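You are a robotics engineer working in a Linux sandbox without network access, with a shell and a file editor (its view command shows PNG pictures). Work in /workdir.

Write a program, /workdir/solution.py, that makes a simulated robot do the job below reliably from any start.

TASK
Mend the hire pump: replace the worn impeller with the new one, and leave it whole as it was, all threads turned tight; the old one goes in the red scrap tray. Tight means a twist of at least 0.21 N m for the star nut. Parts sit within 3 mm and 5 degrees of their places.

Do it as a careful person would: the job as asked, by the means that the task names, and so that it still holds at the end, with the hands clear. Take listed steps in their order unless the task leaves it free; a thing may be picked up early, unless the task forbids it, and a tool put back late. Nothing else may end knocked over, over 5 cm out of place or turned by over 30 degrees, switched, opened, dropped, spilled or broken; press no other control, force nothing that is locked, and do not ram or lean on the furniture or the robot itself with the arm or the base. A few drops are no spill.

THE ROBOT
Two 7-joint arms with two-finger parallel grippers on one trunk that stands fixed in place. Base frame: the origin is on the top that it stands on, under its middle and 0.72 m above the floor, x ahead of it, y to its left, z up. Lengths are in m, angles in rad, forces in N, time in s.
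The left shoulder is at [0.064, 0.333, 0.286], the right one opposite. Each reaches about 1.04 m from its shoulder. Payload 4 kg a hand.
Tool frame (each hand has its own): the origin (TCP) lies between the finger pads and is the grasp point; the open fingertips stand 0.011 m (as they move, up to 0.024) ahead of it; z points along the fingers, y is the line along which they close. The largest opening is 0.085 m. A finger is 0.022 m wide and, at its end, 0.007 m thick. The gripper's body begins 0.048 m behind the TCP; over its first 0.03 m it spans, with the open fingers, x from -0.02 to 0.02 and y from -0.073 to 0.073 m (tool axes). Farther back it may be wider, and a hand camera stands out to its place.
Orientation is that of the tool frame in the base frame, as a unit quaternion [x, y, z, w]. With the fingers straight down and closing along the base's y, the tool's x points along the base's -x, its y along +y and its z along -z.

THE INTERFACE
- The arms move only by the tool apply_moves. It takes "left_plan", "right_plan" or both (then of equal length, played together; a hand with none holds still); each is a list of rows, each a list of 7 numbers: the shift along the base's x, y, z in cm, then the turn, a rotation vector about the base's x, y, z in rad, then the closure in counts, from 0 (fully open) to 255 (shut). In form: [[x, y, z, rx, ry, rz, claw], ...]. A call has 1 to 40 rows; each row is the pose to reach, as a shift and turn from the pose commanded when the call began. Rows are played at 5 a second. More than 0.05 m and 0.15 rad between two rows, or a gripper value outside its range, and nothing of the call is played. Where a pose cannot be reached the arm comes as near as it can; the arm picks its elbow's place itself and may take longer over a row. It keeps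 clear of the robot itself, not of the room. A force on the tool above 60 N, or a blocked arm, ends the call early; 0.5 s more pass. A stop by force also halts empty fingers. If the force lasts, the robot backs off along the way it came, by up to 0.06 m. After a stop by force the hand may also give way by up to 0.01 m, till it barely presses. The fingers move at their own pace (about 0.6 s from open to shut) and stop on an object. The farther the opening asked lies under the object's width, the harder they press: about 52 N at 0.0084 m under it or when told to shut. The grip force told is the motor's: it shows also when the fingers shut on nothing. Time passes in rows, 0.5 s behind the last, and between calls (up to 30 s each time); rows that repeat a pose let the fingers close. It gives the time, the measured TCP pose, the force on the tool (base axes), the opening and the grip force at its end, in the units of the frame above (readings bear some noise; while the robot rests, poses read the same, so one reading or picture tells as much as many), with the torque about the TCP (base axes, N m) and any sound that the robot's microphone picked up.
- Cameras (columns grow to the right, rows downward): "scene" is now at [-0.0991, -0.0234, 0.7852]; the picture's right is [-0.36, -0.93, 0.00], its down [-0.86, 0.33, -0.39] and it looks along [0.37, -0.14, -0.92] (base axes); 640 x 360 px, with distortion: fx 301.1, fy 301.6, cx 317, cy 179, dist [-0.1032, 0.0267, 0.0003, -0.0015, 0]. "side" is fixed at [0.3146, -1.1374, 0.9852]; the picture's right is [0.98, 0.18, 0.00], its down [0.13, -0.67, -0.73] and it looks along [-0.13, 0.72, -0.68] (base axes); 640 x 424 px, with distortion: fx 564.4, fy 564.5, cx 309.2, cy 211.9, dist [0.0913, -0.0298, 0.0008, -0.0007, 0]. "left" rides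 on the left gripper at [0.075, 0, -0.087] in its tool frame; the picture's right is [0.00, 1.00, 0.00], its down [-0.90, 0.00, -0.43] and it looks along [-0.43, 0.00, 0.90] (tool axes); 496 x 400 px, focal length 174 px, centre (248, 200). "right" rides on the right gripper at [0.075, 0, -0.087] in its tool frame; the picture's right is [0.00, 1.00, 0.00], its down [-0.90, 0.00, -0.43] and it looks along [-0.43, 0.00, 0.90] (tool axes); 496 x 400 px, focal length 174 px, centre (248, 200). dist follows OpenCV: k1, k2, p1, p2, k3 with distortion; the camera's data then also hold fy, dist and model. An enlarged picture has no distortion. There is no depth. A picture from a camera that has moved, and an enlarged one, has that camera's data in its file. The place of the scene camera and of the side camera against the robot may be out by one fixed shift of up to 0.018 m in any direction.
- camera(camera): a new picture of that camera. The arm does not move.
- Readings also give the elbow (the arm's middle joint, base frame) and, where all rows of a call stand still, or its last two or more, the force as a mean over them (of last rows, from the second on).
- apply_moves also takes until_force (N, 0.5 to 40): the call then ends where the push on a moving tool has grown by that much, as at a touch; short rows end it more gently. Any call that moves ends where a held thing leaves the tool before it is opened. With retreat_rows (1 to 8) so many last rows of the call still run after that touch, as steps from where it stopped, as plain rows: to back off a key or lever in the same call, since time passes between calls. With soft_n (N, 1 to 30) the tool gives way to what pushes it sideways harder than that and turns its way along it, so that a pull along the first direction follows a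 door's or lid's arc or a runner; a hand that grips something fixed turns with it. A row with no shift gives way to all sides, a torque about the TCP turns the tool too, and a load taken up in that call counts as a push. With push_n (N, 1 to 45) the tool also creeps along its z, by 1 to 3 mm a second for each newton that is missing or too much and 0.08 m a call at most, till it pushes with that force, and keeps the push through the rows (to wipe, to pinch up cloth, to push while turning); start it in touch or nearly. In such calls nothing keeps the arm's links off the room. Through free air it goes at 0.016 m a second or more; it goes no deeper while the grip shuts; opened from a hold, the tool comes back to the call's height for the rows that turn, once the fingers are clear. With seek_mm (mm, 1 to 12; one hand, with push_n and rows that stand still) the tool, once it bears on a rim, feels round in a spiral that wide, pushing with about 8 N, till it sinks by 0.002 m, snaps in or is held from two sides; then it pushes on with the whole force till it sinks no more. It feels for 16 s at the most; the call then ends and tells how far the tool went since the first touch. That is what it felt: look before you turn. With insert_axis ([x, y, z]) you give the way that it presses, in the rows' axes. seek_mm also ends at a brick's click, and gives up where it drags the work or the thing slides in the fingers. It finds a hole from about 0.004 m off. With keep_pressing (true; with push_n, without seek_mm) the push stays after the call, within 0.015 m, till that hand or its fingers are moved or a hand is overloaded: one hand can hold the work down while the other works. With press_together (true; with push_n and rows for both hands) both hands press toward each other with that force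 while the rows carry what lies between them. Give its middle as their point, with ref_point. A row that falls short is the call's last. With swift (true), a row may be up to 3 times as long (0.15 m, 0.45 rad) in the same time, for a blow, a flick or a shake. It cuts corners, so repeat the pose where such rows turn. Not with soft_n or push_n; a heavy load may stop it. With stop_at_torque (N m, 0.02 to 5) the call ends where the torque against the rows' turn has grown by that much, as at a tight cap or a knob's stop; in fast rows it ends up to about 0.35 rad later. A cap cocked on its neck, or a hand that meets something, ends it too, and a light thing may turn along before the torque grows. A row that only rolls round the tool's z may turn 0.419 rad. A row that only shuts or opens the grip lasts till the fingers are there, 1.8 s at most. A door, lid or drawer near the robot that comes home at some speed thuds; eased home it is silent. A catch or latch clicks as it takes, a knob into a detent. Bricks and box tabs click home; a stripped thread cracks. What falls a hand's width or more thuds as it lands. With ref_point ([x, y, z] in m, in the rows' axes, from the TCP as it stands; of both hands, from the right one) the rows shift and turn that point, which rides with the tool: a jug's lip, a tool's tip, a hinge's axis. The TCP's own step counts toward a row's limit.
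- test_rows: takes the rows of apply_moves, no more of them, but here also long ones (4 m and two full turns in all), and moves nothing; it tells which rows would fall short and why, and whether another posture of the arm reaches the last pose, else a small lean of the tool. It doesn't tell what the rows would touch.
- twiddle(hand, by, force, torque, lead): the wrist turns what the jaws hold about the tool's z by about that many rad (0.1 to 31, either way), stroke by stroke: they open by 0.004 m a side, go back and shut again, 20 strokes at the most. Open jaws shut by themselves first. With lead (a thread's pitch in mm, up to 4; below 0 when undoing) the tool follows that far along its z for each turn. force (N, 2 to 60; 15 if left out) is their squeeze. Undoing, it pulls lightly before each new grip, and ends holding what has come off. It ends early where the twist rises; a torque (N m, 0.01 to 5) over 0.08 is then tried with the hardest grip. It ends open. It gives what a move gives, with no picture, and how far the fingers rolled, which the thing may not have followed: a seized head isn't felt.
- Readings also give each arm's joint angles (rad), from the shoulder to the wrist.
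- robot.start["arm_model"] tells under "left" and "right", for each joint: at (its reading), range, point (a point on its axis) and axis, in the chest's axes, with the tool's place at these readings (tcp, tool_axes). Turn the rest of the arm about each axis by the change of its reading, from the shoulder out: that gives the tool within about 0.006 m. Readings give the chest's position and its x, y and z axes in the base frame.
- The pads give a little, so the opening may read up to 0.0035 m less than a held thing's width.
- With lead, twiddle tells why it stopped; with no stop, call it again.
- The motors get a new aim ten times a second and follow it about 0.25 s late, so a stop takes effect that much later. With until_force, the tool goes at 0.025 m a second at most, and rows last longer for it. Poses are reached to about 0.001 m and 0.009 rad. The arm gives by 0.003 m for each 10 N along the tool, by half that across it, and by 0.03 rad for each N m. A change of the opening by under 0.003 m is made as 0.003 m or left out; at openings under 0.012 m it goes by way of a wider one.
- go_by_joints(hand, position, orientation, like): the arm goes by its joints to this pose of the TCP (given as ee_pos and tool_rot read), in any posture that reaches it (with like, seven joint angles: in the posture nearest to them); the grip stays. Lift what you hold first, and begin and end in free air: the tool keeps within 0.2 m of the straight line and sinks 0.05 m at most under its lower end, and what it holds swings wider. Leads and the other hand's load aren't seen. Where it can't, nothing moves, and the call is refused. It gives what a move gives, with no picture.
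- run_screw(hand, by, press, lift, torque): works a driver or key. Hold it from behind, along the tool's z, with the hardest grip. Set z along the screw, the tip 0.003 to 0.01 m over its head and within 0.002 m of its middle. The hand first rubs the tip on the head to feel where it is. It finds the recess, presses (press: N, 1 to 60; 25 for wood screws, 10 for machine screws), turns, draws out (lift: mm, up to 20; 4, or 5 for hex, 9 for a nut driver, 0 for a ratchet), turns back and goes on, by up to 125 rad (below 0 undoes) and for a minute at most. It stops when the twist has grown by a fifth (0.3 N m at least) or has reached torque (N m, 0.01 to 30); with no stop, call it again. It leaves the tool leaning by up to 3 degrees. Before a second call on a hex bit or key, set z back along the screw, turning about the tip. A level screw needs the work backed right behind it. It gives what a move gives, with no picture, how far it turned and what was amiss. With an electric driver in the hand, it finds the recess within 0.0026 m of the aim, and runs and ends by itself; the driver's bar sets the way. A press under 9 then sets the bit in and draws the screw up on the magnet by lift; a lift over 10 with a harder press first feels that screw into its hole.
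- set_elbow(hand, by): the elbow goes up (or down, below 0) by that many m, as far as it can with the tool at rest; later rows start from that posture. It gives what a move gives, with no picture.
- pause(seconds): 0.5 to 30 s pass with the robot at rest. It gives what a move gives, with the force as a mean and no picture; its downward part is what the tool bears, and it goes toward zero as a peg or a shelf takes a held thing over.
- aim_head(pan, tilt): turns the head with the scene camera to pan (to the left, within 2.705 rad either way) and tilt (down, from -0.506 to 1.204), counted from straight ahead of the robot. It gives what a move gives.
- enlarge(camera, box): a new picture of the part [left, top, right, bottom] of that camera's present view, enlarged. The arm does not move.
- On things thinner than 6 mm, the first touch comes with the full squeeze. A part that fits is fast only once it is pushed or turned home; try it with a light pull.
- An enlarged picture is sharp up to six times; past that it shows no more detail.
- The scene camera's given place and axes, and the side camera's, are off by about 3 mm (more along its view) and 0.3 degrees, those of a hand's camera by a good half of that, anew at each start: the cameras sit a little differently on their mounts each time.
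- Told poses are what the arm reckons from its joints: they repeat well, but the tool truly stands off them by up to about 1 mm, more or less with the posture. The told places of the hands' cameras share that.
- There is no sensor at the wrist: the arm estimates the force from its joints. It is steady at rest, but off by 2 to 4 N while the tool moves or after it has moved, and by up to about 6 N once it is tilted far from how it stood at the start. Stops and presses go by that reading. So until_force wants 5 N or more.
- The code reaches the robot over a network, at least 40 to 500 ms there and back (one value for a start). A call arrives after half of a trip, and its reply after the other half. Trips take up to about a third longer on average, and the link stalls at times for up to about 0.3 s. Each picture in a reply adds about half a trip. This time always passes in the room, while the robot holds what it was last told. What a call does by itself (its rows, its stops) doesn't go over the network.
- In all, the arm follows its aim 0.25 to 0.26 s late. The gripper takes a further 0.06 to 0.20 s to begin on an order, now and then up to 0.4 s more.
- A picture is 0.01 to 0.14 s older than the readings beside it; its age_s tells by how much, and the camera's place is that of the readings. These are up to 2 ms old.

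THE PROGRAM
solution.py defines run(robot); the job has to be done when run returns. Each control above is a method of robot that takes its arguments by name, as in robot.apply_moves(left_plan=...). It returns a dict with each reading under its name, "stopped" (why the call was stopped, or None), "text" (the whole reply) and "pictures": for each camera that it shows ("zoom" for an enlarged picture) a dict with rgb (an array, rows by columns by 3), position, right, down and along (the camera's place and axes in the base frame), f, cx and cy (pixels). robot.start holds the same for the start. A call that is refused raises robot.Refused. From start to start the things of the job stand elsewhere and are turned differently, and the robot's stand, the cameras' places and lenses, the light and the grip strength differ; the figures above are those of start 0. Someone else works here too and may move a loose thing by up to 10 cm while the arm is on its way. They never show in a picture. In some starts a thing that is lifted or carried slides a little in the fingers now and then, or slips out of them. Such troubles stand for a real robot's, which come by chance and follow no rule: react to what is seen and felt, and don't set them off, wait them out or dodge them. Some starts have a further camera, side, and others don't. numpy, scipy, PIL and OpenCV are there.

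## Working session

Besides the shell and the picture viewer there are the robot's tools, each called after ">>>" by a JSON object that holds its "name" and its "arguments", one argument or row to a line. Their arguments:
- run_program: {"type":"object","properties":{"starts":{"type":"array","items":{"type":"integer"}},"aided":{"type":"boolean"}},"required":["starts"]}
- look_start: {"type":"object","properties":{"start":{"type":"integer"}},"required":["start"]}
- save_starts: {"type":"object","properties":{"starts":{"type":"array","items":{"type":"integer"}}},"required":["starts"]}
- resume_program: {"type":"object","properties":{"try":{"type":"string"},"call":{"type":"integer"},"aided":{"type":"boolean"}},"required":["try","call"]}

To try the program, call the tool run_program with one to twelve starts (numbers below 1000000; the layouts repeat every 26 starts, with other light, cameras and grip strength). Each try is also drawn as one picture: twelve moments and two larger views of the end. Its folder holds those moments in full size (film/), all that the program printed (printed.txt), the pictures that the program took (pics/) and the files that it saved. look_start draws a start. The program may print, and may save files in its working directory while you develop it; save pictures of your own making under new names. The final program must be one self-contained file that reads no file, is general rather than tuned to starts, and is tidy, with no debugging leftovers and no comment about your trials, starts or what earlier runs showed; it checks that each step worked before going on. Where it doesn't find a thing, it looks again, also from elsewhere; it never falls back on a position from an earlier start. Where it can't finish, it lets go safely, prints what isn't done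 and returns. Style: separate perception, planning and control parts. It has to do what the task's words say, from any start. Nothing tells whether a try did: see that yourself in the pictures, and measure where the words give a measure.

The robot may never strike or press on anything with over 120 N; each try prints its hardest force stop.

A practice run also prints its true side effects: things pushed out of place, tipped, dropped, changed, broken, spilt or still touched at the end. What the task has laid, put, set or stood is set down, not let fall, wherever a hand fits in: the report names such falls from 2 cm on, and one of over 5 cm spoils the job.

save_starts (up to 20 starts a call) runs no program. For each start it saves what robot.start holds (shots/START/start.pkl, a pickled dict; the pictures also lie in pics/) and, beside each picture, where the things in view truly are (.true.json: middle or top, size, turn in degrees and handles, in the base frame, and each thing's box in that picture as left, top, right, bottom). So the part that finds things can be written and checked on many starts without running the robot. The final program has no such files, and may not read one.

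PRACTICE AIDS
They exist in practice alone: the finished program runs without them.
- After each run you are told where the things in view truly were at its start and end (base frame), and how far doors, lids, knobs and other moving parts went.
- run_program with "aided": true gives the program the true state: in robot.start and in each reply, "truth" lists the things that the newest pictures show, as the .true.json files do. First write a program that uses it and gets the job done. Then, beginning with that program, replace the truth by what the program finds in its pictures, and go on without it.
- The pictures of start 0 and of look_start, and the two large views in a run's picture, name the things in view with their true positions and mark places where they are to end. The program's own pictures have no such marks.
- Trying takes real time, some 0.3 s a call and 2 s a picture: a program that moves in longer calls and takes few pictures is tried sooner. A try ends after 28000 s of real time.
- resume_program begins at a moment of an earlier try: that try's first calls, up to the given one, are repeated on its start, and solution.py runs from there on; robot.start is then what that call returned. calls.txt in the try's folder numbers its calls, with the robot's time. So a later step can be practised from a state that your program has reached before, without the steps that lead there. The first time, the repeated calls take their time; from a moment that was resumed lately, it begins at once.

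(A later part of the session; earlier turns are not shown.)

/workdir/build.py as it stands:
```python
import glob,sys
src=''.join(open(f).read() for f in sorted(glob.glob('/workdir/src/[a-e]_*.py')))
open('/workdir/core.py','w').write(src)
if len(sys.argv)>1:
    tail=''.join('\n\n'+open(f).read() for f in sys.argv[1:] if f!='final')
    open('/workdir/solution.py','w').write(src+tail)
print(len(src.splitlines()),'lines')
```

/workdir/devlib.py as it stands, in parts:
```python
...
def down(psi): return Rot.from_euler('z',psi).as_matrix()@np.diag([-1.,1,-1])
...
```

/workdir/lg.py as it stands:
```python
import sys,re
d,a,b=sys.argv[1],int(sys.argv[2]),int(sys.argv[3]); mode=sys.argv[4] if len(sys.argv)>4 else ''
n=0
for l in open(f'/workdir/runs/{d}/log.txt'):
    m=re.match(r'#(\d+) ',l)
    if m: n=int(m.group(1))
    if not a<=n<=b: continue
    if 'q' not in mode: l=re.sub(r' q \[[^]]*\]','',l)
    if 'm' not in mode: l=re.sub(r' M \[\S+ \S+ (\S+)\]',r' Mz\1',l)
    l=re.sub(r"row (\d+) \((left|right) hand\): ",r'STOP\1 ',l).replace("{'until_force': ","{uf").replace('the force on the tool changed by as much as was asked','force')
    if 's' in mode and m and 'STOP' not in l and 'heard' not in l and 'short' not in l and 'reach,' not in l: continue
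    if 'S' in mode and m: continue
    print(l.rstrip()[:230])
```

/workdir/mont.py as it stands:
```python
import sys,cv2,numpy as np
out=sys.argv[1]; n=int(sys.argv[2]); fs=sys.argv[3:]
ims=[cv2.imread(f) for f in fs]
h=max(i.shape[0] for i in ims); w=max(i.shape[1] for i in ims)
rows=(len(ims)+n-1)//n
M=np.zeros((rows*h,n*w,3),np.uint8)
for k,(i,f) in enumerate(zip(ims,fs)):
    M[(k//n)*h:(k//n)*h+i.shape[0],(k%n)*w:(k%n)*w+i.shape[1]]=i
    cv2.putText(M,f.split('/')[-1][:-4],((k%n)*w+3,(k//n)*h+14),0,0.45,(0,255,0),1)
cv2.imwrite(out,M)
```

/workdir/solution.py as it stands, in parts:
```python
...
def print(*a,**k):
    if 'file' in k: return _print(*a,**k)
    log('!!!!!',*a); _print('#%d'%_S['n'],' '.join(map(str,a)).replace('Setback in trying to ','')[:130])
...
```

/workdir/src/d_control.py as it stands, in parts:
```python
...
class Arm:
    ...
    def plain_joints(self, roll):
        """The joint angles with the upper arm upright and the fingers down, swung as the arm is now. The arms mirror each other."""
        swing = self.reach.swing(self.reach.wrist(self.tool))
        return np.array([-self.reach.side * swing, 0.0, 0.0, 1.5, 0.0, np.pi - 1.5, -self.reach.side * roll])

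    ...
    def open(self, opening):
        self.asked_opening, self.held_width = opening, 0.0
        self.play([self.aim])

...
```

>>> {"name": "run_program", "arguments": {
  "starts": [104,397,521,500,1012,1019,1022,1025,1027,1028,1030,1031],
  "aided": true
}}

```text
start 104: the program ran to its end; ended at 1066 s after 635 calls; force stops 0; side effects: none; picture: runs/036_start104/film.png
truly, at the start (base frame, m): wear plate middle [0.19, -0.2, 0.146], turned 90.0 degrees; strainer middle [0.19, -0.2, 0.163], turned 90.0 degrees; new impeller middle [0.144, 0.054, 0.018], turned 106.0 degrees; star nut middle [0.19, -0.278, 0.155], turned 90.0 degrees; star nut middle [0.19, -0.122, 0.155], turned 90.0 degrees; scrap top [0.2, -0.45, 0.004], turned 90.0 degrees; red scrap tray middle [0.2, -0.45, 0.015], turned 90.0 degrees
truly, at the end (base frame, m): wear plate middle [0.191, -0.2, 0.146], turned 90.0 degrees; strainer middle [0.191, -0.2, 0.163], turned 90.0 degrees; new impeller middle [0.19, -0.2, 0.132], turned 15.0 degrees; star nut middle [0.19, -0.278, 0.155], turned 136.0 degrees; star nut middle [0.19, -0.122, 0.155], turned 165.0 degrees; worn impeller middle [0.202, -0.433, 0.022], turned 90.0 degrees; scrap top [0.2, -0.45, 0.004], turned 90.0 degrees
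#635 The pump has its new impeller and is whole and tight; the worn one lies in the scrap tray.
clock 1066 real 1252

start 397: the program ran to its end; ended at 997 s after 599 calls; force stops 0; side effects: none; picture: runs/036_start397/film.png
truly, at the start (base frame, m): wear plate middle [0.417, -0.007, 0.146], turned 135.0 degrees; strainer middle [0.417, -0.007, 0.163], turned 135.0 degrees; new impeller middle [0.305, 0.192, 0.018], turned -113.0 degrees; star nut middle [0.472, -0.062, 0.155], turned 135.0 degrees; star nut middle [0.362, 0.048, 0.155], turned 135.0 degrees; scrap top [0.601, -0.177, 0.004], turned 135.0 degrees; leaflet middle [0.288, -0.259, 0.133], turned 137.0 degrees
truly, at the end (base frame, m): wear plate middle [0.418, -0.008, 0.146], turned 135.0 degrees; strainer middle [0.418, -0.007, 0.163], turned 136.0 degrees; new impeller middle [0.417, -0.007, 0.132], turned -145.0 degrees; star nut middle [0.472, -0.062, 0.155], turned -151.0 degrees; star nut middle [0.362, 0.048, 0.155], turned -134.0 degrees; worn impeller middle [0.588, -0.165, 0.022], turned 135.0 degrees; scrap top [0.601, -0.177, 0.004], turned 135.0 degrees; electric cross screwdriver middle [0.024, -0.909, 0.159], turned -45.0 degrees; leaflet middle [-0.107, -0.531, 0.133], turned -45.0 degrees; way bar (green end pushed in: it drives in; red: o middle [0.021, -0.913, 0.108], slid to 0.005 (shut -0.005, open 0.005)
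truly, parts that move: way bar (green end pushed in: it drives in; red: o slides from -5 (shut) to 5 (open) mm: 5 at the start, 5 to 5 on the way, 5 at the end
#599 The pump has its new impeller and is whole and tight; the worn one lies in the scrap tray.
clock 997 real 1192

start 521: the program ran to its end; ended at 1212 s after 668 calls; force stops 0; side effects: none; picture: runs/036_start521/film.png
truly, at the start (base frame, m): wear plate middle [0.19, -0.2, 0.146], turned 90.0 degrees; strainer middle [0.19, -0.2, 0.163], turned 90.0 degrees; new impeller middle [0.155, 0.025, 0.018], turned -147.0 degrees; star nut middle [0.19, -0.278, 0.155], turned 90.0 degrees; star nut middle [0.19, -0.122, 0.155], turned 90.0 degrees; scrap top [0.2, -0.45, 0.004], turned 90.0 degrees; red scrap tray middle [0.2, -0.45, 0.015], turned 90.0 degrees
truly, at the end (base frame, m): wear plate middle [0.191, -0.2, 0.146], turned 90.0 degrees; strainer middle [0.191, -0.2, 0.163], turned 90.0 degrees; new impeller middle [0.19, -0.2, 0.132], turned -160.0 degrees; star nut middle [0.19, -0.278, 0.155], turned 151.0 degrees; star nut middle [0.19, -0.122, 0.155], turned 178.0 degrees; worn impeller middle [0.2, -0.434, 0.022], turned 91.0 degrees; scrap top [0.2, -0.451, 0.004], turned 90.0 degrees
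#328 fit the new impeller: the fingers did not close on it
#668 The pump has its new impeller and is whole and tight; the worn one lies in the scrap tray.
clock 1212 real 1291

start 500: the program ran to its end; ended at 1092 s after 635 calls; force stops 0; side effects: none; picture: runs/036_start500/film.png
truly, at the start (base frame, m): wear plate middle [0.19, -0.1, 0.146], turned 90.0 degrees; strainer middle [0.19, -0.1, 0.163], turned 90.0 degrees; new impeller middle [0.105, 0.181, 0.018], turned 21.0 degrees; star nut middle [0.19, -0.178, 0.155], turned 90.0 degrees; star nut middle [0.19, -0.022, 0.155], turned 90.0 degrees; scrap top [0.2, -0.35, 0.004], turned 90.0 degrees
truly, at the end (base frame, m): wear plate middle [0.189, -0.101, 0.146], turned 90.0 degrees; strainer middle [0.189, -0.101, 0.163], turned 90.0 degrees; new impeller middle [0.19, -0.1, 0.132], turned -11.0 degrees; star nut middle [0.19, -0.178, 0.155], turned -177.0 degrees; star nut middle [0.19, -0.022, 0.155], turned 168.0 degrees; worn impeller middle [0.2, -0.333, 0.022], turned 23.0 degrees; scrap top [0.2, -0.35, 0.004], turned 90.0 degrees
#275 put the worn impeller in the scrap tray: it slipped out of the fingers
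#635 The pump has its new impeller and is whole and tight; the worn one lies in the scrap tray.
clock 1091 real 1226

start 1012: the program ran to its end; ended at 1102 s after 606 calls; force stops 0; side effects: none; picture: runs/036_start1012/film.png
truly, at the start (base frame, m): wear plate middle [0.417, -0.007, 0.146], turned 135.0 degrees; strainer middle [0.417, -0.007, 0.163], turned 135.0 degrees; new impeller middle [0.269, 0.257, 0.018], turned 150.0 degrees; star nut middle [0.472, -0.062, 0.155], turned 135.0 degrees; star nut middle [0.362, 0.048, 0.155], turned 135.0 degrees; scrap top [0.601, -0.177, 0.004], turned 135.0 degrees; leaflet middle [0.325, -0.268, 0.133], turned 144.0 degrees
truly, at the end (base frame, m): wear plate middle [0.417, -0.008, 0.146], turned 135.0 degrees; strainer middle [0.417, -0.007, 0.163], turned 136.0 degrees; new impeller middle [0.417, -0.007, 0.132], turned 121.0 degrees; star nut middle [0.472, -0.062, 0.155], turned -151.0 degrees; star nut middle [0.362, 0.048, 0.155], turned -134.0 degrees; worn impeller middle [0.588, -0.165, 0.022], turned 135.0 degrees; scrap top [0.601, -0.177, 0.004], turned 135.0 degrees; electric cross screwdriver middle [0.024, -0.909, 0.159], turned -45.0 degrees; leaflet middle [-0.107, -0.531, 0.133], turned -45.0 degrees; way bar (green end pushed in: it drives in; red: o middle [0.021, -0.913, 0.108], slid to 0.005 (shut -0.005, open 0.005)
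truly, parts that move: way bar (green end pushed in: it drives in; red: o slides from -5 (shut) to 5 (open) mm: 5 at the start, 5 to 5 on the way, 5 at the end
#606 The pump has its new impeller and is whole and tight; the worn one lies in the scrap tray.
clock 1101 real 1274

start 1019: the program ran to its end; ended at 1095 s after 655 calls; force stops 0; side effects: none; picture: runs/036_start1019/film.png
truly, at the start (base frame, m): wear plate middle [0.19, -0.2, 0.146], turned 90.0 degrees; strainer middle [0.19, -0.2, 0.163], turned 90.0 degrees; new impeller middle [0.179, 0.1, 0.018], turned 112.0 degrees; star nut middle [0.19, -0.278, 0.155], turned 90.0 degrees; star nut middle [0.19, -0.122, 0.155], turned 90.0 degrees; scrap top [0.2, -0.45, 0.004], turned 90.0 degrees
truly, at the end (base frame, m): wear plate middle [0.19, -0.201, 0.146], turned 90.0 degrees; strainer middle [0.19, -0.201, 0.163], turned 90.0 degrees; new impeller middle [0.19, -0.2, 0.132], turned 94.0 degrees; star nut middle [0.19, -0.278, 0.155], turned 160.0 degrees; star nut middle [0.19, -0.122, 0.155], turned 165.0 degrees; worn impeller middle [0.202, -0.434, 0.022], turned 90.0 degrees; scrap top [0.2, -0.451, 0.004], turned 90.0 degrees
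#655 The pump has its new impeller and is whole and tight; the worn one lies in the scrap tray.
clock 1094 real 1314

start 1022: the program ran to its end; ended at 937 s after 607 calls; force stops 0; side effects: none; picture: runs/036_start1022/film.png
truly, at the start (base frame, m): wear plate middle [0.417, -0.007, 0.146], turned 135.0 degrees; strainer middle [0.417, -0.007, 0.163], turned 135.0 degrees; new impeller middle [0.286, 0.159, 0.018], turned 90.0 degrees; star nut middle [0.472, -0.062, 0.155], turned 135.0 degrees; star nut middle [0.362, 0.048, 0.155], turned 135.0 degrees; scrap top [0.601, -0.177, 0.004], turned 135.0 degrees; leaflet middle [0.243, -0.185, 0.133], turned 147.0 degrees
truly, at the end (base frame, m): wear plate middle [0.417, -0.006, 0.146], turned 135.0 degrees; strainer middle [0.417, -0.006, 0.163], turned 135.0 degrees; new impeller middle [0.417, -0.007, 0.132], turned 45.0 degrees; star nut middle [0.472, -0.062, 0.155], turned -150.0 degrees; star nut middle [0.362, 0.048, 0.155], turned -150.0 degrees; worn impeller middle [0.589, -0.163, 0.022], turned 135.0 degrees; scrap top [0.601, -0.177, 0.004], turned 135.0 degrees; electric cross screwdriver middle [0.024, -0.909, 0.159], turned -45.0 degrees; leaflet middle [-0.107, -0.531, 0.133], turned -45.0 degrees; way bar (green end pushed in: it drives in; red: o middle [0.021, -0.913, 0.108], slid to 0.005 (shut -0.005, open 0.005)
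truly, parts that move: way bar (green end pushed in: it drives in; red: o slides from -5 (shut) to 5 (open) mm: 5 at the start, 5 to 5 on the way, 5 at the end
#607 The pump has its new impeller and is whole and tight; the worn one lies in the scrap tray.
clock 937 real 1086

start 1025: the program ran to its end; ended at 939 s after 622 calls; force stops 0; side effects: none; picture: runs/036_start1025/film.png
truly, at the start (base frame, m): wear plate middle [0.417, -0.007, 0.146], turned 135.0 degrees; strainer middle [0.417, -0.007, 0.163], turned 135.0 degrees; new impeller middle [0.23, 0.19, 0.018], turned -107.0 degrees; star nut middle [0.472, -0.062, 0.155], turned 135.0 degrees; star nut middle [0.362, 0.048, 0.155], turned 135.0 degrees; scrap top [0.601, -0.177, 0.004], turned 135.0 degrees; leaflet middle [0.324, -0.271, 0.133], turned 151.0 degrees
truly, at the end (base frame, m): wear plate middle [0.418, -0.008, 0.146], turned 135.0 degrees; strainer middle [0.417, -0.006, 0.163], turned 135.0 degrees; new impeller middle [0.417, -0.007, 0.132], turned -107.0 degrees; star nut middle [0.472, -0.062, 0.155], turned -149.0 degrees; star nut middle [0.362, 0.048, 0.155], turned -134.0 degrees; worn impeller middle [0.589, -0.166, 0.022], turned 135.0 degrees; scrap top [0.601, -0.177, 0.004], turned 135.0 degrees; electric cross screwdriver middle [0.024, -0.909, 0.159], turned -45.0 degrees; leaflet middle [-0.107, -0.531, 0.133], turned -45.0 degrees; way bar (green end pushed in: it drives in; red: o middle [0.021, -0.913, 0.108], slid to 0.005 (shut -0.005, open 0.005)
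truly, parts that move: way bar (green end pushed in: it drives in; red: o slides from -5 (shut) to 5 (open) mm: 5 at the start, 5 to 5 on the way, 5 at the end
#622 The pump has its new impeller and is whole and tight; the worn one lies in the scrap tray.
clock 939 real 1069

start 1027: the program ran to its end; ended at 973 s after 620 calls; force stops 0; side effects: none; picture: runs/036_start1027/film.png
truly, at the start (base frame, m): wear plate middle [0.417, -0.007, 0.146], turned 135.0 degrees; strainer middle [0.417, -0.007, 0.163], turned 135.0 degrees; new impeller middle [0.296, 0.158, 0.018], turned 73.0 degrees; star nut middle [0.472, -0.062, 0.155], turned 135.0 degrees; star nut middle [0.362, 0.048, 0.155], turned 135.0 degrees; scrap top [0.601, -0.177, 0.004], turned 135.0 degrees; leaflet middle [0.227, -0.185, 0.133], turned 140.0 degrees
truly, at the end (base frame, m): wear plate middle [0.418, -0.007, 0.146], turned 135.0 degrees; strainer middle [0.417, -0.008, 0.163], turned 135.0 degrees; new impeller middle [0.417, -0.007, 0.132], turned 28.0 degrees; star nut middle [0.472, -0.062, 0.155], turned -135.0 degrees; star nut middle [0.362, 0.048, 0.155], turned -14.0 degrees; worn impeller middle [0.59, -0.165, 0.022], turned 135.0 degrees; scrap top [0.601, -0.177, 0.004], turned 135.0 degrees; electric cross screwdriver middle [0.024, -0.909, 0.159], turned -45.0 degrees; leaflet middle [-0.107, -0.531, 0.133], turned -45.0 degrees; way bar (green end pushed in: it drives in; red: o middle [0.021, -0.913, 0.108], slid to 0.005 (shut -0.005, open 0.005)
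truly, parts that move: way bar (green end pushed in: it drives in; red: o slides from -5 (shut) to 5 (open) mm: 5 at the start, 5 to 5 on the way, 5 at the end
#620 The pump has its new impeller and is whole and tight; the worn one lies in the scrap tray.
clock 973 real 1168

start 1028: the program ran to its end; ended at 946 s after 620 calls; force stops 0; side effects: none; picture: runs/036_start1028/film.png
truly, at the start (base frame, m): wear plate middle [0.417, -0.007, 0.146], turned 135.0 degrees; strainer middle [0.417, -0.007, 0.163], turned 135.0 degrees; new impeller middle [0.275, 0.14, 0.018], turned 180.0 degrees; star nut middle [0.472, -0.062, 0.155], turned 135.0 degrees; star nut middle [0.362, 0.048, 0.155], turned 135.0 degrees; scrap top [0.601, -0.177, 0.004], turned 135.0 degrees; leaflet middle [0.27, -0.183, 0.133], turned 146.0 degrees
truly, at the end (base frame, m): wear plate middle [0.417, -0.007, 0.146], turned 135.0 degrees; strainer middle [0.416, -0.006, 0.163], turned 135.0 degrees; new impeller middle [0.417, -0.007, 0.132], turned -121.0 degrees; star nut middle [0.472, -0.062, 0.155], turned -163.0 degrees; star nut middle [0.362, 0.048, 0.155], turned -135.0 degrees; worn impeller middle [0.589, -0.162, 0.022], turned 140.0 degrees; scrap top [0.601, -0.177, 0.004], turned 135.0 degrees; electric cross screwdriver middle [0.024, -0.909, 0.159], turned -45.0 degrees; leaflet middle [-0.107, -0.531, 0.133], turned -45.0 degrees; way bar (green end pushed in: it drives in; red: o middle [0.021, -0.913, 0.108], slid to 0.005 (shut -0.005, open 0.005)
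truly, parts that move: way bar (green end pushed in: it drives in; red: o slides from -5 (shut) to 5 (open) mm: 5 at the start, 5 to 5 on the way, 5 at the end
#620 The pump has its new impeller and is whole and tight; the worn one lies in the scrap tray.
clock 946 real 1137

start 1030: the program ran to its end; ended at 985 s after 593 calls; force stops 0; side effects: none; picture: runs/036_start1030/film.png
truly, at the start (base frame, m): wear plate middle [0.417, -0.007, 0.146], turned 135.0 degrees; strainer middle [0.417, -0.007, 0.163], turned 135.0 degrees; new impeller middle [0.265, 0.159, 0.018], turned -118.0 degrees; star nut middle [0.472, -0.062, 0.155], turned 135.0 degrees; star nut middle [0.362, 0.048, 0.155], turned 135.0 degrees; scrap top [0.601, -0.177, 0.004], turned 135.0 degrees; leaflet middle [0.24, -0.211, 0.133], turned 147.0 degrees
truly, at the end (base frame, m): wear plate middle [0.417, -0.006, 0.146], turned 135.0 degrees; strainer middle [0.417, -0.006, 0.163], turned 135.0 degrees; new impeller middle [0.417, -0.007, 0.132], turned -58.0 degrees; star nut middle [0.472, -0.062, 0.155], turned 129.0 degrees; star nut middle [0.362, 0.048, 0.155], turned -137.0 degrees; worn impeller middle [0.592, -0.163, 0.022], turned 135.0 degrees; scrap top [0.601, -0.177, 0.004], turned 135.0 degrees; electric cross screwdriver middle [0.024, -0.909, 0.159], turned -45.0 degrees; leaflet middle [-0.107, -0.531, 0.133], turned -45.0 degrees; way bar (green end pushed in: it drives in; red: o middle [0.021, -0.913, 0.108], slid to 0.005 (shut -0.005, open 0.005)
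truly, parts that move: way bar (green end pushed in: it drives in; red: o slides from -5 (shut) to 5 (open) mm: 5 at the start, 5 to 5 on the way, 5 at the end
#593 The pump has its new impeller and is whole and tight; the worn one lies in the scrap tray.
clock 985 real 1089

start 1031: the program ran to its end; ended at 996 s after 637 calls; force stops 0; side effects: none; picture: runs/036_start1031/film.png
truly, at the start (base frame, m): wear plate middle [0.346, -0.007, 0.146], turned 135.0 degrees; strainer middle [0.346, -0.007, 0.163], turned 135.0 degrees; new impeller middle [0.233, 0.158, 0.018], turned 93.0 degrees; star nut middle [0.402, -0.062, 0.155], turned 135.0 degrees; star nut middle [0.291, 0.048, 0.155], turned 135.0 degrees; scrap top [0.53, -0.177, 0.004], turned 135.0 degrees; leaflet middle [0.27, -0.247, 0.133], turned 147.0 degrees; red scrap tray middle [0.53, -0.177, 0.015], turned 135.0 degrees
truly, at the end (base frame, m): wear plate middle [0.346, -0.007, 0.146], turned 135.0 degrees; strainer middle [0.346, -0.007, 0.163], turned 135.0 degrees; new impeller middle [0.346, -0.007, 0.132], turned 108.0 degrees; star nut middle [0.402, -0.062, 0.155], turned -141.0 degrees; star nut middle [0.291, 0.048, 0.155], turned 113.0 degrees; worn impeller middle [0.518, -0.165, 0.022], turned 129.0 degrees; scrap top [0.53, -0.177, 0.004], turned 135.0 degrees; electric cross screwdriver middle [-0.046, -0.909, 0.159], turned -45.0 degrees
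#261 take off the wear plate: something is in the way
#637 The pump has its new impeller and is whole and tight; the worn one lies in the scrap tray.
clock 996 real 1139
```

```bash
cd /workdir && cat lq.sh; sh lq.sh 036_start521 318 340 q 170; echo; sh lq.sh 036_start1031 252 275 q 170
```

```text
#!/bin/bash
# quiet log: no candidate fits, no test_rows
python3 lg.py "$1" $2 $3 $4 | grep -v "test_rows every\|^      L \|M held.*FAIL\|^  > \(choose\|sight\|examine\|bring_over\|settle\|fetch\|take\)" | cut -c1-${5:-170}
  < choose ('(153.9 25.5 0.0 y-105.0 t0.0)', 'lean -0.00', '(190.7 -200.5 114.0 y-164.9 t0.0)')
#322 l t617 4r [-19.8 137.8 0.0] 0.03 112  -> [179.4 -103.6 250.1] h1.5 l0.3 F [1.0 -0.5 1.7] Mz-0.04 w48.5 q [1.4 0.4 0.2 1.6 -0.1 1.2 -1.2]
#323 l t618 3r [0.1 -0.1 -0.0] -0.32 112  -> [180.3 -103.9 249.7] h-16.9 l0.3 F [0.6 -0.9 -0.8] Mz-0.09 w48.5 q [1.4 0.4 0.1 1.6 -0.1 1.2 -1.0]
#324 l t620 5r [-26.0 129.4 -143.9] 0.03 112  -> [154.4 25.3 106.3] h-15.1 l0.1 F [1.0 0.0 0.1] Mz-0.14 w48.5 q [1.3 0.4 0.1 2.2 -0.1 0.6 -0.9]
#325 enlarge [174, 124, 321, 243]
      M seen new impeller d(1.8 -1.4 0.0 y0.0 t0.0) sup 0.72 col 0.96 ok
  < sight ('(155.7 24.1 0.0 y0.0 t0.0)', 'loose')
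#326 l t622 1r [1.7 -1.3 -30.1] 0.00 112  -> [155.5 24.3 75.4] h-15.1 l0.2 F [1.1 0.9 -1.3] Mz-0.05 w48.5 q [1.3 0.4 0.1 2.2 -0.1 0.5 -0.9]
#327 l t624 6r [0.0 0.0 -29.8] 0.00 112 {uf10} -> [155.9 24.0 46.1] h-15.1 l0.2 F [-0.4 -1.8 -0.2] Mz-0.01 w48.5 q [1.3 0.5 0.1 2.3 -0.1 0.4 -0.9]
#328 l t626 1r [0.0 0.0 0.0] 0.00 255  -> [155.5 24.1 46.0] h-15.1 l0.2 F [-0.5 -1.8 -0.3] Mz-0.07 w0.0 q [1.3 0.5 0.1 2.3 -0.1 0.4 -0.9]
!!!!! Setback in trying to fit the new impeller: the fingers did not close on it
  > recover the fingers did not close on it
#329 l t627 1r [0.0 0.0 0.0] 0.00 213  -> [155.5 24.1 46.0] h-15.1 l0.2 F [-0.5 -1.8 -0.3] Mz-0.07 w13.9 q [1.3 0.5 0.1 2.3 -0.1 0.4 -0.9]
#330 l t629 5r [0.0 0.0 60.0] 0.00 213  -> [155.6 24.7 106.8] h-15.1 l0.2 F [0.1 0.4 -0.1] Mz-0.20 w13.9 q [1.3 0.4 0.1 2.2 -0.1 0.6 -0.9]
#332 l t632 5r [0.1 -0.2 193.8] -0.26 0  -> [154.7 23.3 300.6] h-30.0 l0.2 F [0.1 -1.1 -0.5] Mz-0.22 w85.2 q [1.3 0.0 0.0 1.8 -0.0 1.3 -0.7]
#333 camera
      T new impeller (0.147, 0.108, 0.018) -145.0 0 [0.0, 0.036]
#335 l t636 12r [102.4 89.2 -177.2] -1.57 0  -> [258.0 113.5 122.5] h-120.0 l0.3 F [-0.2 -0.7 -0.5] Mz-0.08 w85.2 q [0.9 0.3 0.1 2.3 -0.0 0.6 1.3]
#336 enlarge [235, 53, 420, 202]
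#338 l t640 8r [39.5 211.2 60.3] 1.05 0  -> [296.7 324.6 183.0] h-60.0 l0.5 F [-0.2 -0.9 0.2] Mz-0.10 w85.2 q [0.5 0.0 0.5 2.3 -0.0 0.8 1.1]
#339 enlarge [315, 0, 496, 146]

#252 l t432 13r [0.0 0.0 36.3] 0.00 255  -> [346.9 -7.8 201.6] h-134.8 l0.2 F [-0.1 -0.2 -2.7] Mz-0.19 w48.0 q [0.9 0.4 0.1 1.7 -0.0 1.0 1.5]
  > put_down (150.0 70.0 0.0 y-90.0 t0.0)
#254 l t438 7r [0.0 0.0 190.0] 0.00 255  -> [346.6 -7.7 390.9] h-134.8 l0.1 F [-0.1 -1.0 -3.0] Mz-0.03 w48.0 q [0.9 0.3 0.1 1.2 -0.0 1.6 1.5]
#255 l t440 3r [-63.6 -53.1 0.1] -0.18 255  -> [283.4 -60.7 391.6] h-145.4 l0.2 F [0.6 0.2 -3.4] Mz-0.12 w48.0 q [1.1 0.3 0.0 1.2 -0.0 1.6 1.5]
#256 l t444 21r [-0.1 -0.0 -0.1] 2.72 255  -> [282.7 -60.7 391.3] h10.4 l0.3 F [0.5 -0.5 -2.9] Mz0.03 w48.0 q [1.4 0.3 0.5 1.2 -0.2 1.6 -1.1]
#257 l t448 13r [-132.9 130.6 -325.4] -0.18 255  -> [150.4 70.5 65.7] h-0.1 l0.2 F [0.5 0.3 -2.8] Mz-0.08 w48.0 q [1.4 0.4 0.3 2.4 -0.3 0.4 -0.9]
#258 enlarge [105, 93, 391, 323]
      T wear plate (0.149, 0.071, 0.042) -93.0 0 [0.03, 0.054]
      M held wear plate d(-0.5 -0.4 -4.0 y-3.1 t0.3) sup 0.56 col 1.00 ok
#259 l t449 1r [0.1 -0.7 4.1] 0.05 255  -> [150.0 69.0 70.2] h3.0 l0.3 F [0.7 0.7 -1.8] Mz-0.19 w48.0 q [1.5 0.4 0.3 2.4 -0.3 0.4 -1.0]
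  < bring_over (149.8 69.6 35.2 y-90.1 t0.1)
#260 l t451 14r [0.0 0.0 -41.1] 0.00 255 {uf6} -> [150.4 69.1 50.2] h3.2 l0.6 F [0.0 0.3 -2.6] Mz-0.16 w48.0 q [1.4 0.5 0.2 2.4 -0.3 0.3 -0.9] STOP9 force; t
#261 l t452 8r [0.0 0.0 -21.2] 0.00 255 {uf8} -> [150.2 69.0 48.8] h3.3 l0.4 F [-0.4 -0.5 -2.8] Mz-0.15 w48.0 q [1.4 0.5 0.2 2.4 -0.4 0.3 -0.9] STOP3 force; t
  < settle 13.8
!!!!! Setback in trying to take off the wear plate: something is in the way
  > recover something is in the way
#262 l t456 12r [0.0 0.0 35.0] 0.00 255  -> [150.7 69.2 83.9] h3.4 l0.5 F [-1.6 0.5 -2.4] Mz-0.11 w48.0 q [1.5 0.4 0.3 2.4 -0.3 0.4 -1.0]
  > park wear plate
  > put_down (150.0 70.0 0.0 y-60.0 t0.0)
#264 l t459 4r [0.2 0.4 -13.8] 0.52 255  -> [150.3 69.9 70.4] h33.0 l0.2 F [0.8 0.0 -2.5] Mz-0.03 w48.0 q [1.6 0.4 0.4 2.4 -0.4 0.4 -1.3]
#265 enlarge [106, 94, 385, 318]
      T wear plate (0.15, 0.07, 0.047) -61.0 2 [0.033, 0.062]
      M held wear plate d(-0.4 -0.2 0.6 y-0.2 t1.7) sup 0.60 col 1.00 ok
#266 l t460 1r [-0.3 0.5 -0.7] 0.00 255  -> [150.3 69.9 69.5] h33.4 l2.2 F [-0.4 0.9 -2.3] Mz-0.03 w48.0 q [1.6 0.4 0.4 2.4 -0.4 0.3 -1.4]
  < bring_over (150.4 69.8 35.1 y-59.9 t0.4)
#267 l t463 14r [0.0 0.0 -41.0] 0.00 255 {uf6} -> [150.1 69.8 34.7] h33.2 l2.1 F [0.1 -0.6 -2.9] Mz0.09 w48.0 q [1.5 0.5 0.3 2.4 -0.6 0.2 -1.3] STOP14 force;
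  < settle 0.3
  > release (150.0 70.0 0.0 y-60.0 t0.0) loose
#268 l t464 1r [0.0 0.0 0.0] 0.00 70  -> [150.1 69.8 34.7] h33.2 l2.1 F [-0.4 -0.5 -0.7] Mz0.00 w61.2 q [1.5 0.5 0.3 2.4 -0.6 0.2 -1.3]
#269 l t466 5r [0.0 0.0 60.0] 0.00 70  -> [149.7 70.0 94.7] h33.2 l2.0 F [-0.3 -0.3 -0.7] Mz-0.23 w61.2 q [1.7 0.3 0.5 2.4 -0.3 0.5 -1.4]
#270 enlarge [137, 99, 349, 270]
      T wear plate (0.15, 0.07, 0.012) -60.0 0 [0.0, 0.023]
      M seen wear plate d(-0.5 -1.7 0.0 y-0.2 t0.0) sup 0.57 col 1.00 ok
  < sight ('(149.5 68.3 0.0 y-60.2 t0.0)', 'loose')
===== put the worn impeller in the scrap tray real 528
#272 l t468 6r [156.0 -116.7 155.3] 0.24 0  -> [306.5 -46.4 250.0] h47.2 l2.0 F [-0.9 -0.7 -0.3] Mz-0.10 w85.2 q [1.5 0.4 0.7 1.6 -0.3 1.2 -1.6]
#273 l t471 8r [-0.1 -0.1 0.0] -1.07 0  -> [305.8 -47.1 249.9] h-14.4 l0.2 F [-0.5 -0.6 -0.5] Mz-0.02 w85.2 q [1.3 0.4 0.4 1.6 -0.2 1.2 -0.6]
#274 l t473 6r [225.3 -59.6 0.0] 0.25 0  -> [531.4 -106.5 250.0] h0.2 l0.3 F [0.5 -0.5 -0.6] Mz-0.04 w85.2 q [0.9 0.9 0.5 0.7 -0.4 1.6 -0.6]
#275 camera
      T worn impeller (0.346, -0.007, 0.132) 135.0 0 [0.114, 0.15]
      TRAY (531.4 -177.1 0.0 y135.0 t0.0)
```

```bash
cd /workdir && grep -n "release\|T star nut\|T strainer" runs/036_start1031/log.txt | head -20 | cut -c1-120; ls runs/036_start1031/*.jpg | xargs -n1 basename | tr '\n' ' ' | cut -c1-400; python3 mont.py /tmp/m.png 3 runs/036_start1031/fit_258*.jpg runs/036_start1031/fit_265*.jpg runs/036_start1031/fit_270*.jpg $(ls runs/036_start1031/pics/*scene.png | sed -n 2,4p)
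```

```text
13:      T strainer (0.346, -0.007, 0.163) 135.0 0 [0.139, 0.187]
15:      T star nut (0.402, -0.062, 0.155) 135.0 0 [0.143, 0.167]
16:      T star nut (0.291, 0.048, 0.155) 135.0 0 [0.143, 0.167]
157:      T star nut (0.519, -0.019, 0.047) 151.0 0 [0.035, 0.06]
164:  > release (520.0 -20.0 0.0 y-135.0 t0.0) loose
169:      T star nut (0.519, -0.021, 0.012) 150.0 0 [0.0, 0.024]
254:      T star nut (0.318, 0.181, 0.047) -178.0 0 [0.035, 0.059]
261:  > release (320.0 180.0 0.0 y-105.0 t0.0) loose
267:      T star nut (0.32, 0.179, 0.012) -178.0 0 [0.0, 0.024]
295:      T strainer (0.0, 0.161, 0.059) -150.0 0 [0.034, 0.084]
303:  > release (0.0 160.0 0.0 y-150.0 t0.0) loose
308:      T strainer (0.0, 0.161, 0.024) -150.0 0 [0.0, 0.048]
358:  > release (150.0 70.0 0.0 y-60.0 t0.0) loose
406:  > release (518.7 -164.4 4.0 y-135.0 t0.0) loose
494:  > release (346.7 -7.6 114.0 y-134.7 t0.0) pump
560:  > release (346.7 -7.6 134.0 y135.3 t0.0) pump
599:      T strainer (0.348, -0.007, 0.193) 135.0 0 [0.169, 0.217]
606:  > release (346.7 -7.6 139.0 y135.3 t0.0) pump
611:      T strainer (0.347, -0.008, 0.163) 135.0 0 [0.139, 0.187]
648:      T star nut (0.403, -0.062, 0.182) -111.0 0 [0.17, 0.194]
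fit_132_0.jpg fit_137_1.jpg fit_214_2.jpg fit_219_3.jpg fit_237_4.jpg fit_242_5.jpg fit_258_6.jpg fit_265_7.jpg fit_270_8.jpg fit_292_9.jpg fit_297_10.jpg fit_310_11.jpg fit_323_12.jpg fit_323_13.jpg fit_323_14.jpg fit_323_15.jpg fit_323_16.jpg fit_323_17.jpg fit_323_18.jpg fit_323_19.jpg fit_323_20.jpg fit_323_21.jpg fit_323_22.jpg fit_323_23.jpg fit_329_24.jpg fit_338_25.jpg fit_345_26.jpg fit_3
```

View /tmp/m.png

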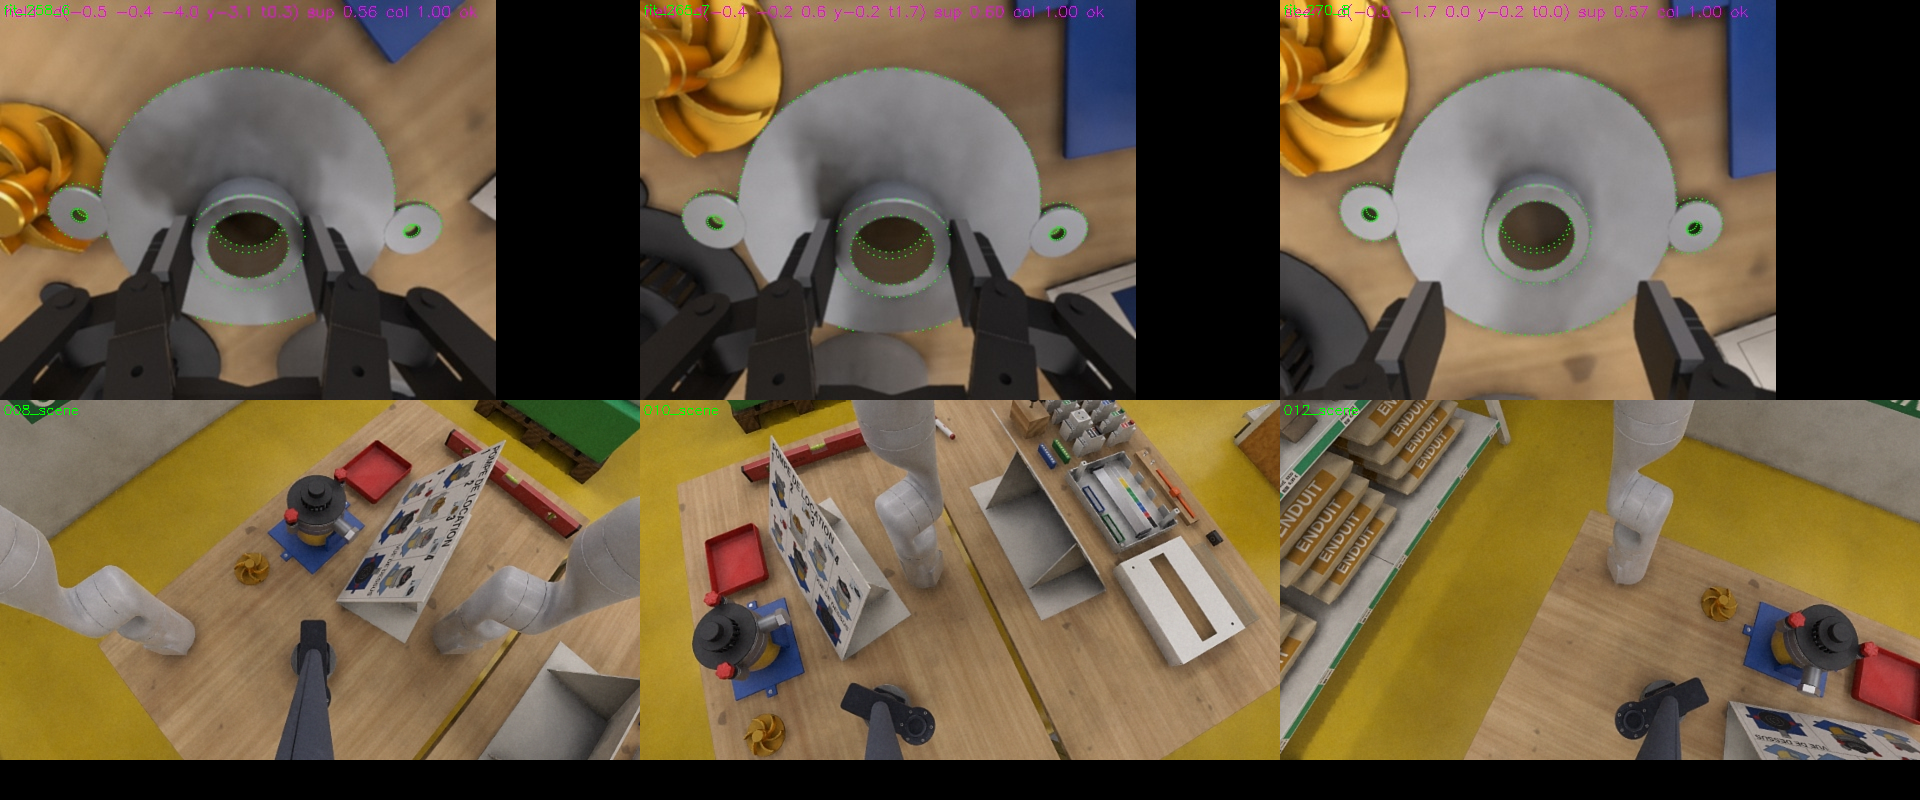

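```bash
cd /workdir && python3 - <<'E'
p='src/d_control.py'; s=open(p).read()
s=s.replace('''"""The joint angles with the upper arm upright and the fingers down, swung as the arm is now. The arms mirror each other."""''','''"""The joint angles at the arm's present swing, with the upper arm upright and the fingers down."""''')
open(p,'w').write(s)
E
python3 build.py final; awk '{l=length($0); if(l>120)c++; if(l>m)m=l} END{print c,m}' solution.py; python3 - <<'E'
import ast,re
src=open('/workdir/solution.py').read(); t=ast.parse(src)
names=[]
for n in ast.walk(t):
    if isinstance(n,(ast.FunctionDef,ast.ClassDef)): names.append(n.name)
    elif isinstance(n,(ast.Import,ast.ImportFrom)): names+=[a.asname or a.name for a in n.names]
    elif isinstance(n,ast.Name) and isinstance(n.ctx,ast.Store) and n.id.isupper(): names.append(n.id)
    elif isinstance(n,ast.Attribute) and isinstance(n.ctx,ast.Store): names.append(n.attr)
print([n for n in set(names) if len(re.findall(r'\b'+n+r'\b',src))<2 and not n.startswith('__')])
E
grep -n "open(\|pickle\|truth\|print(" solution.py | grep -v "arm.open\|def open\|self.open"
```

```text
1975 lines
44 134
[]
261:    def footprint(self):
1817:                print("Not done:", "; ".join(name for name, _ in steps[index:]))
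1819:        print("The pump has its new impeller and is whole and tight; the worn one lies in the scrap tray.")
1832:                print(f"Setback in trying to {name}: {error}")
```

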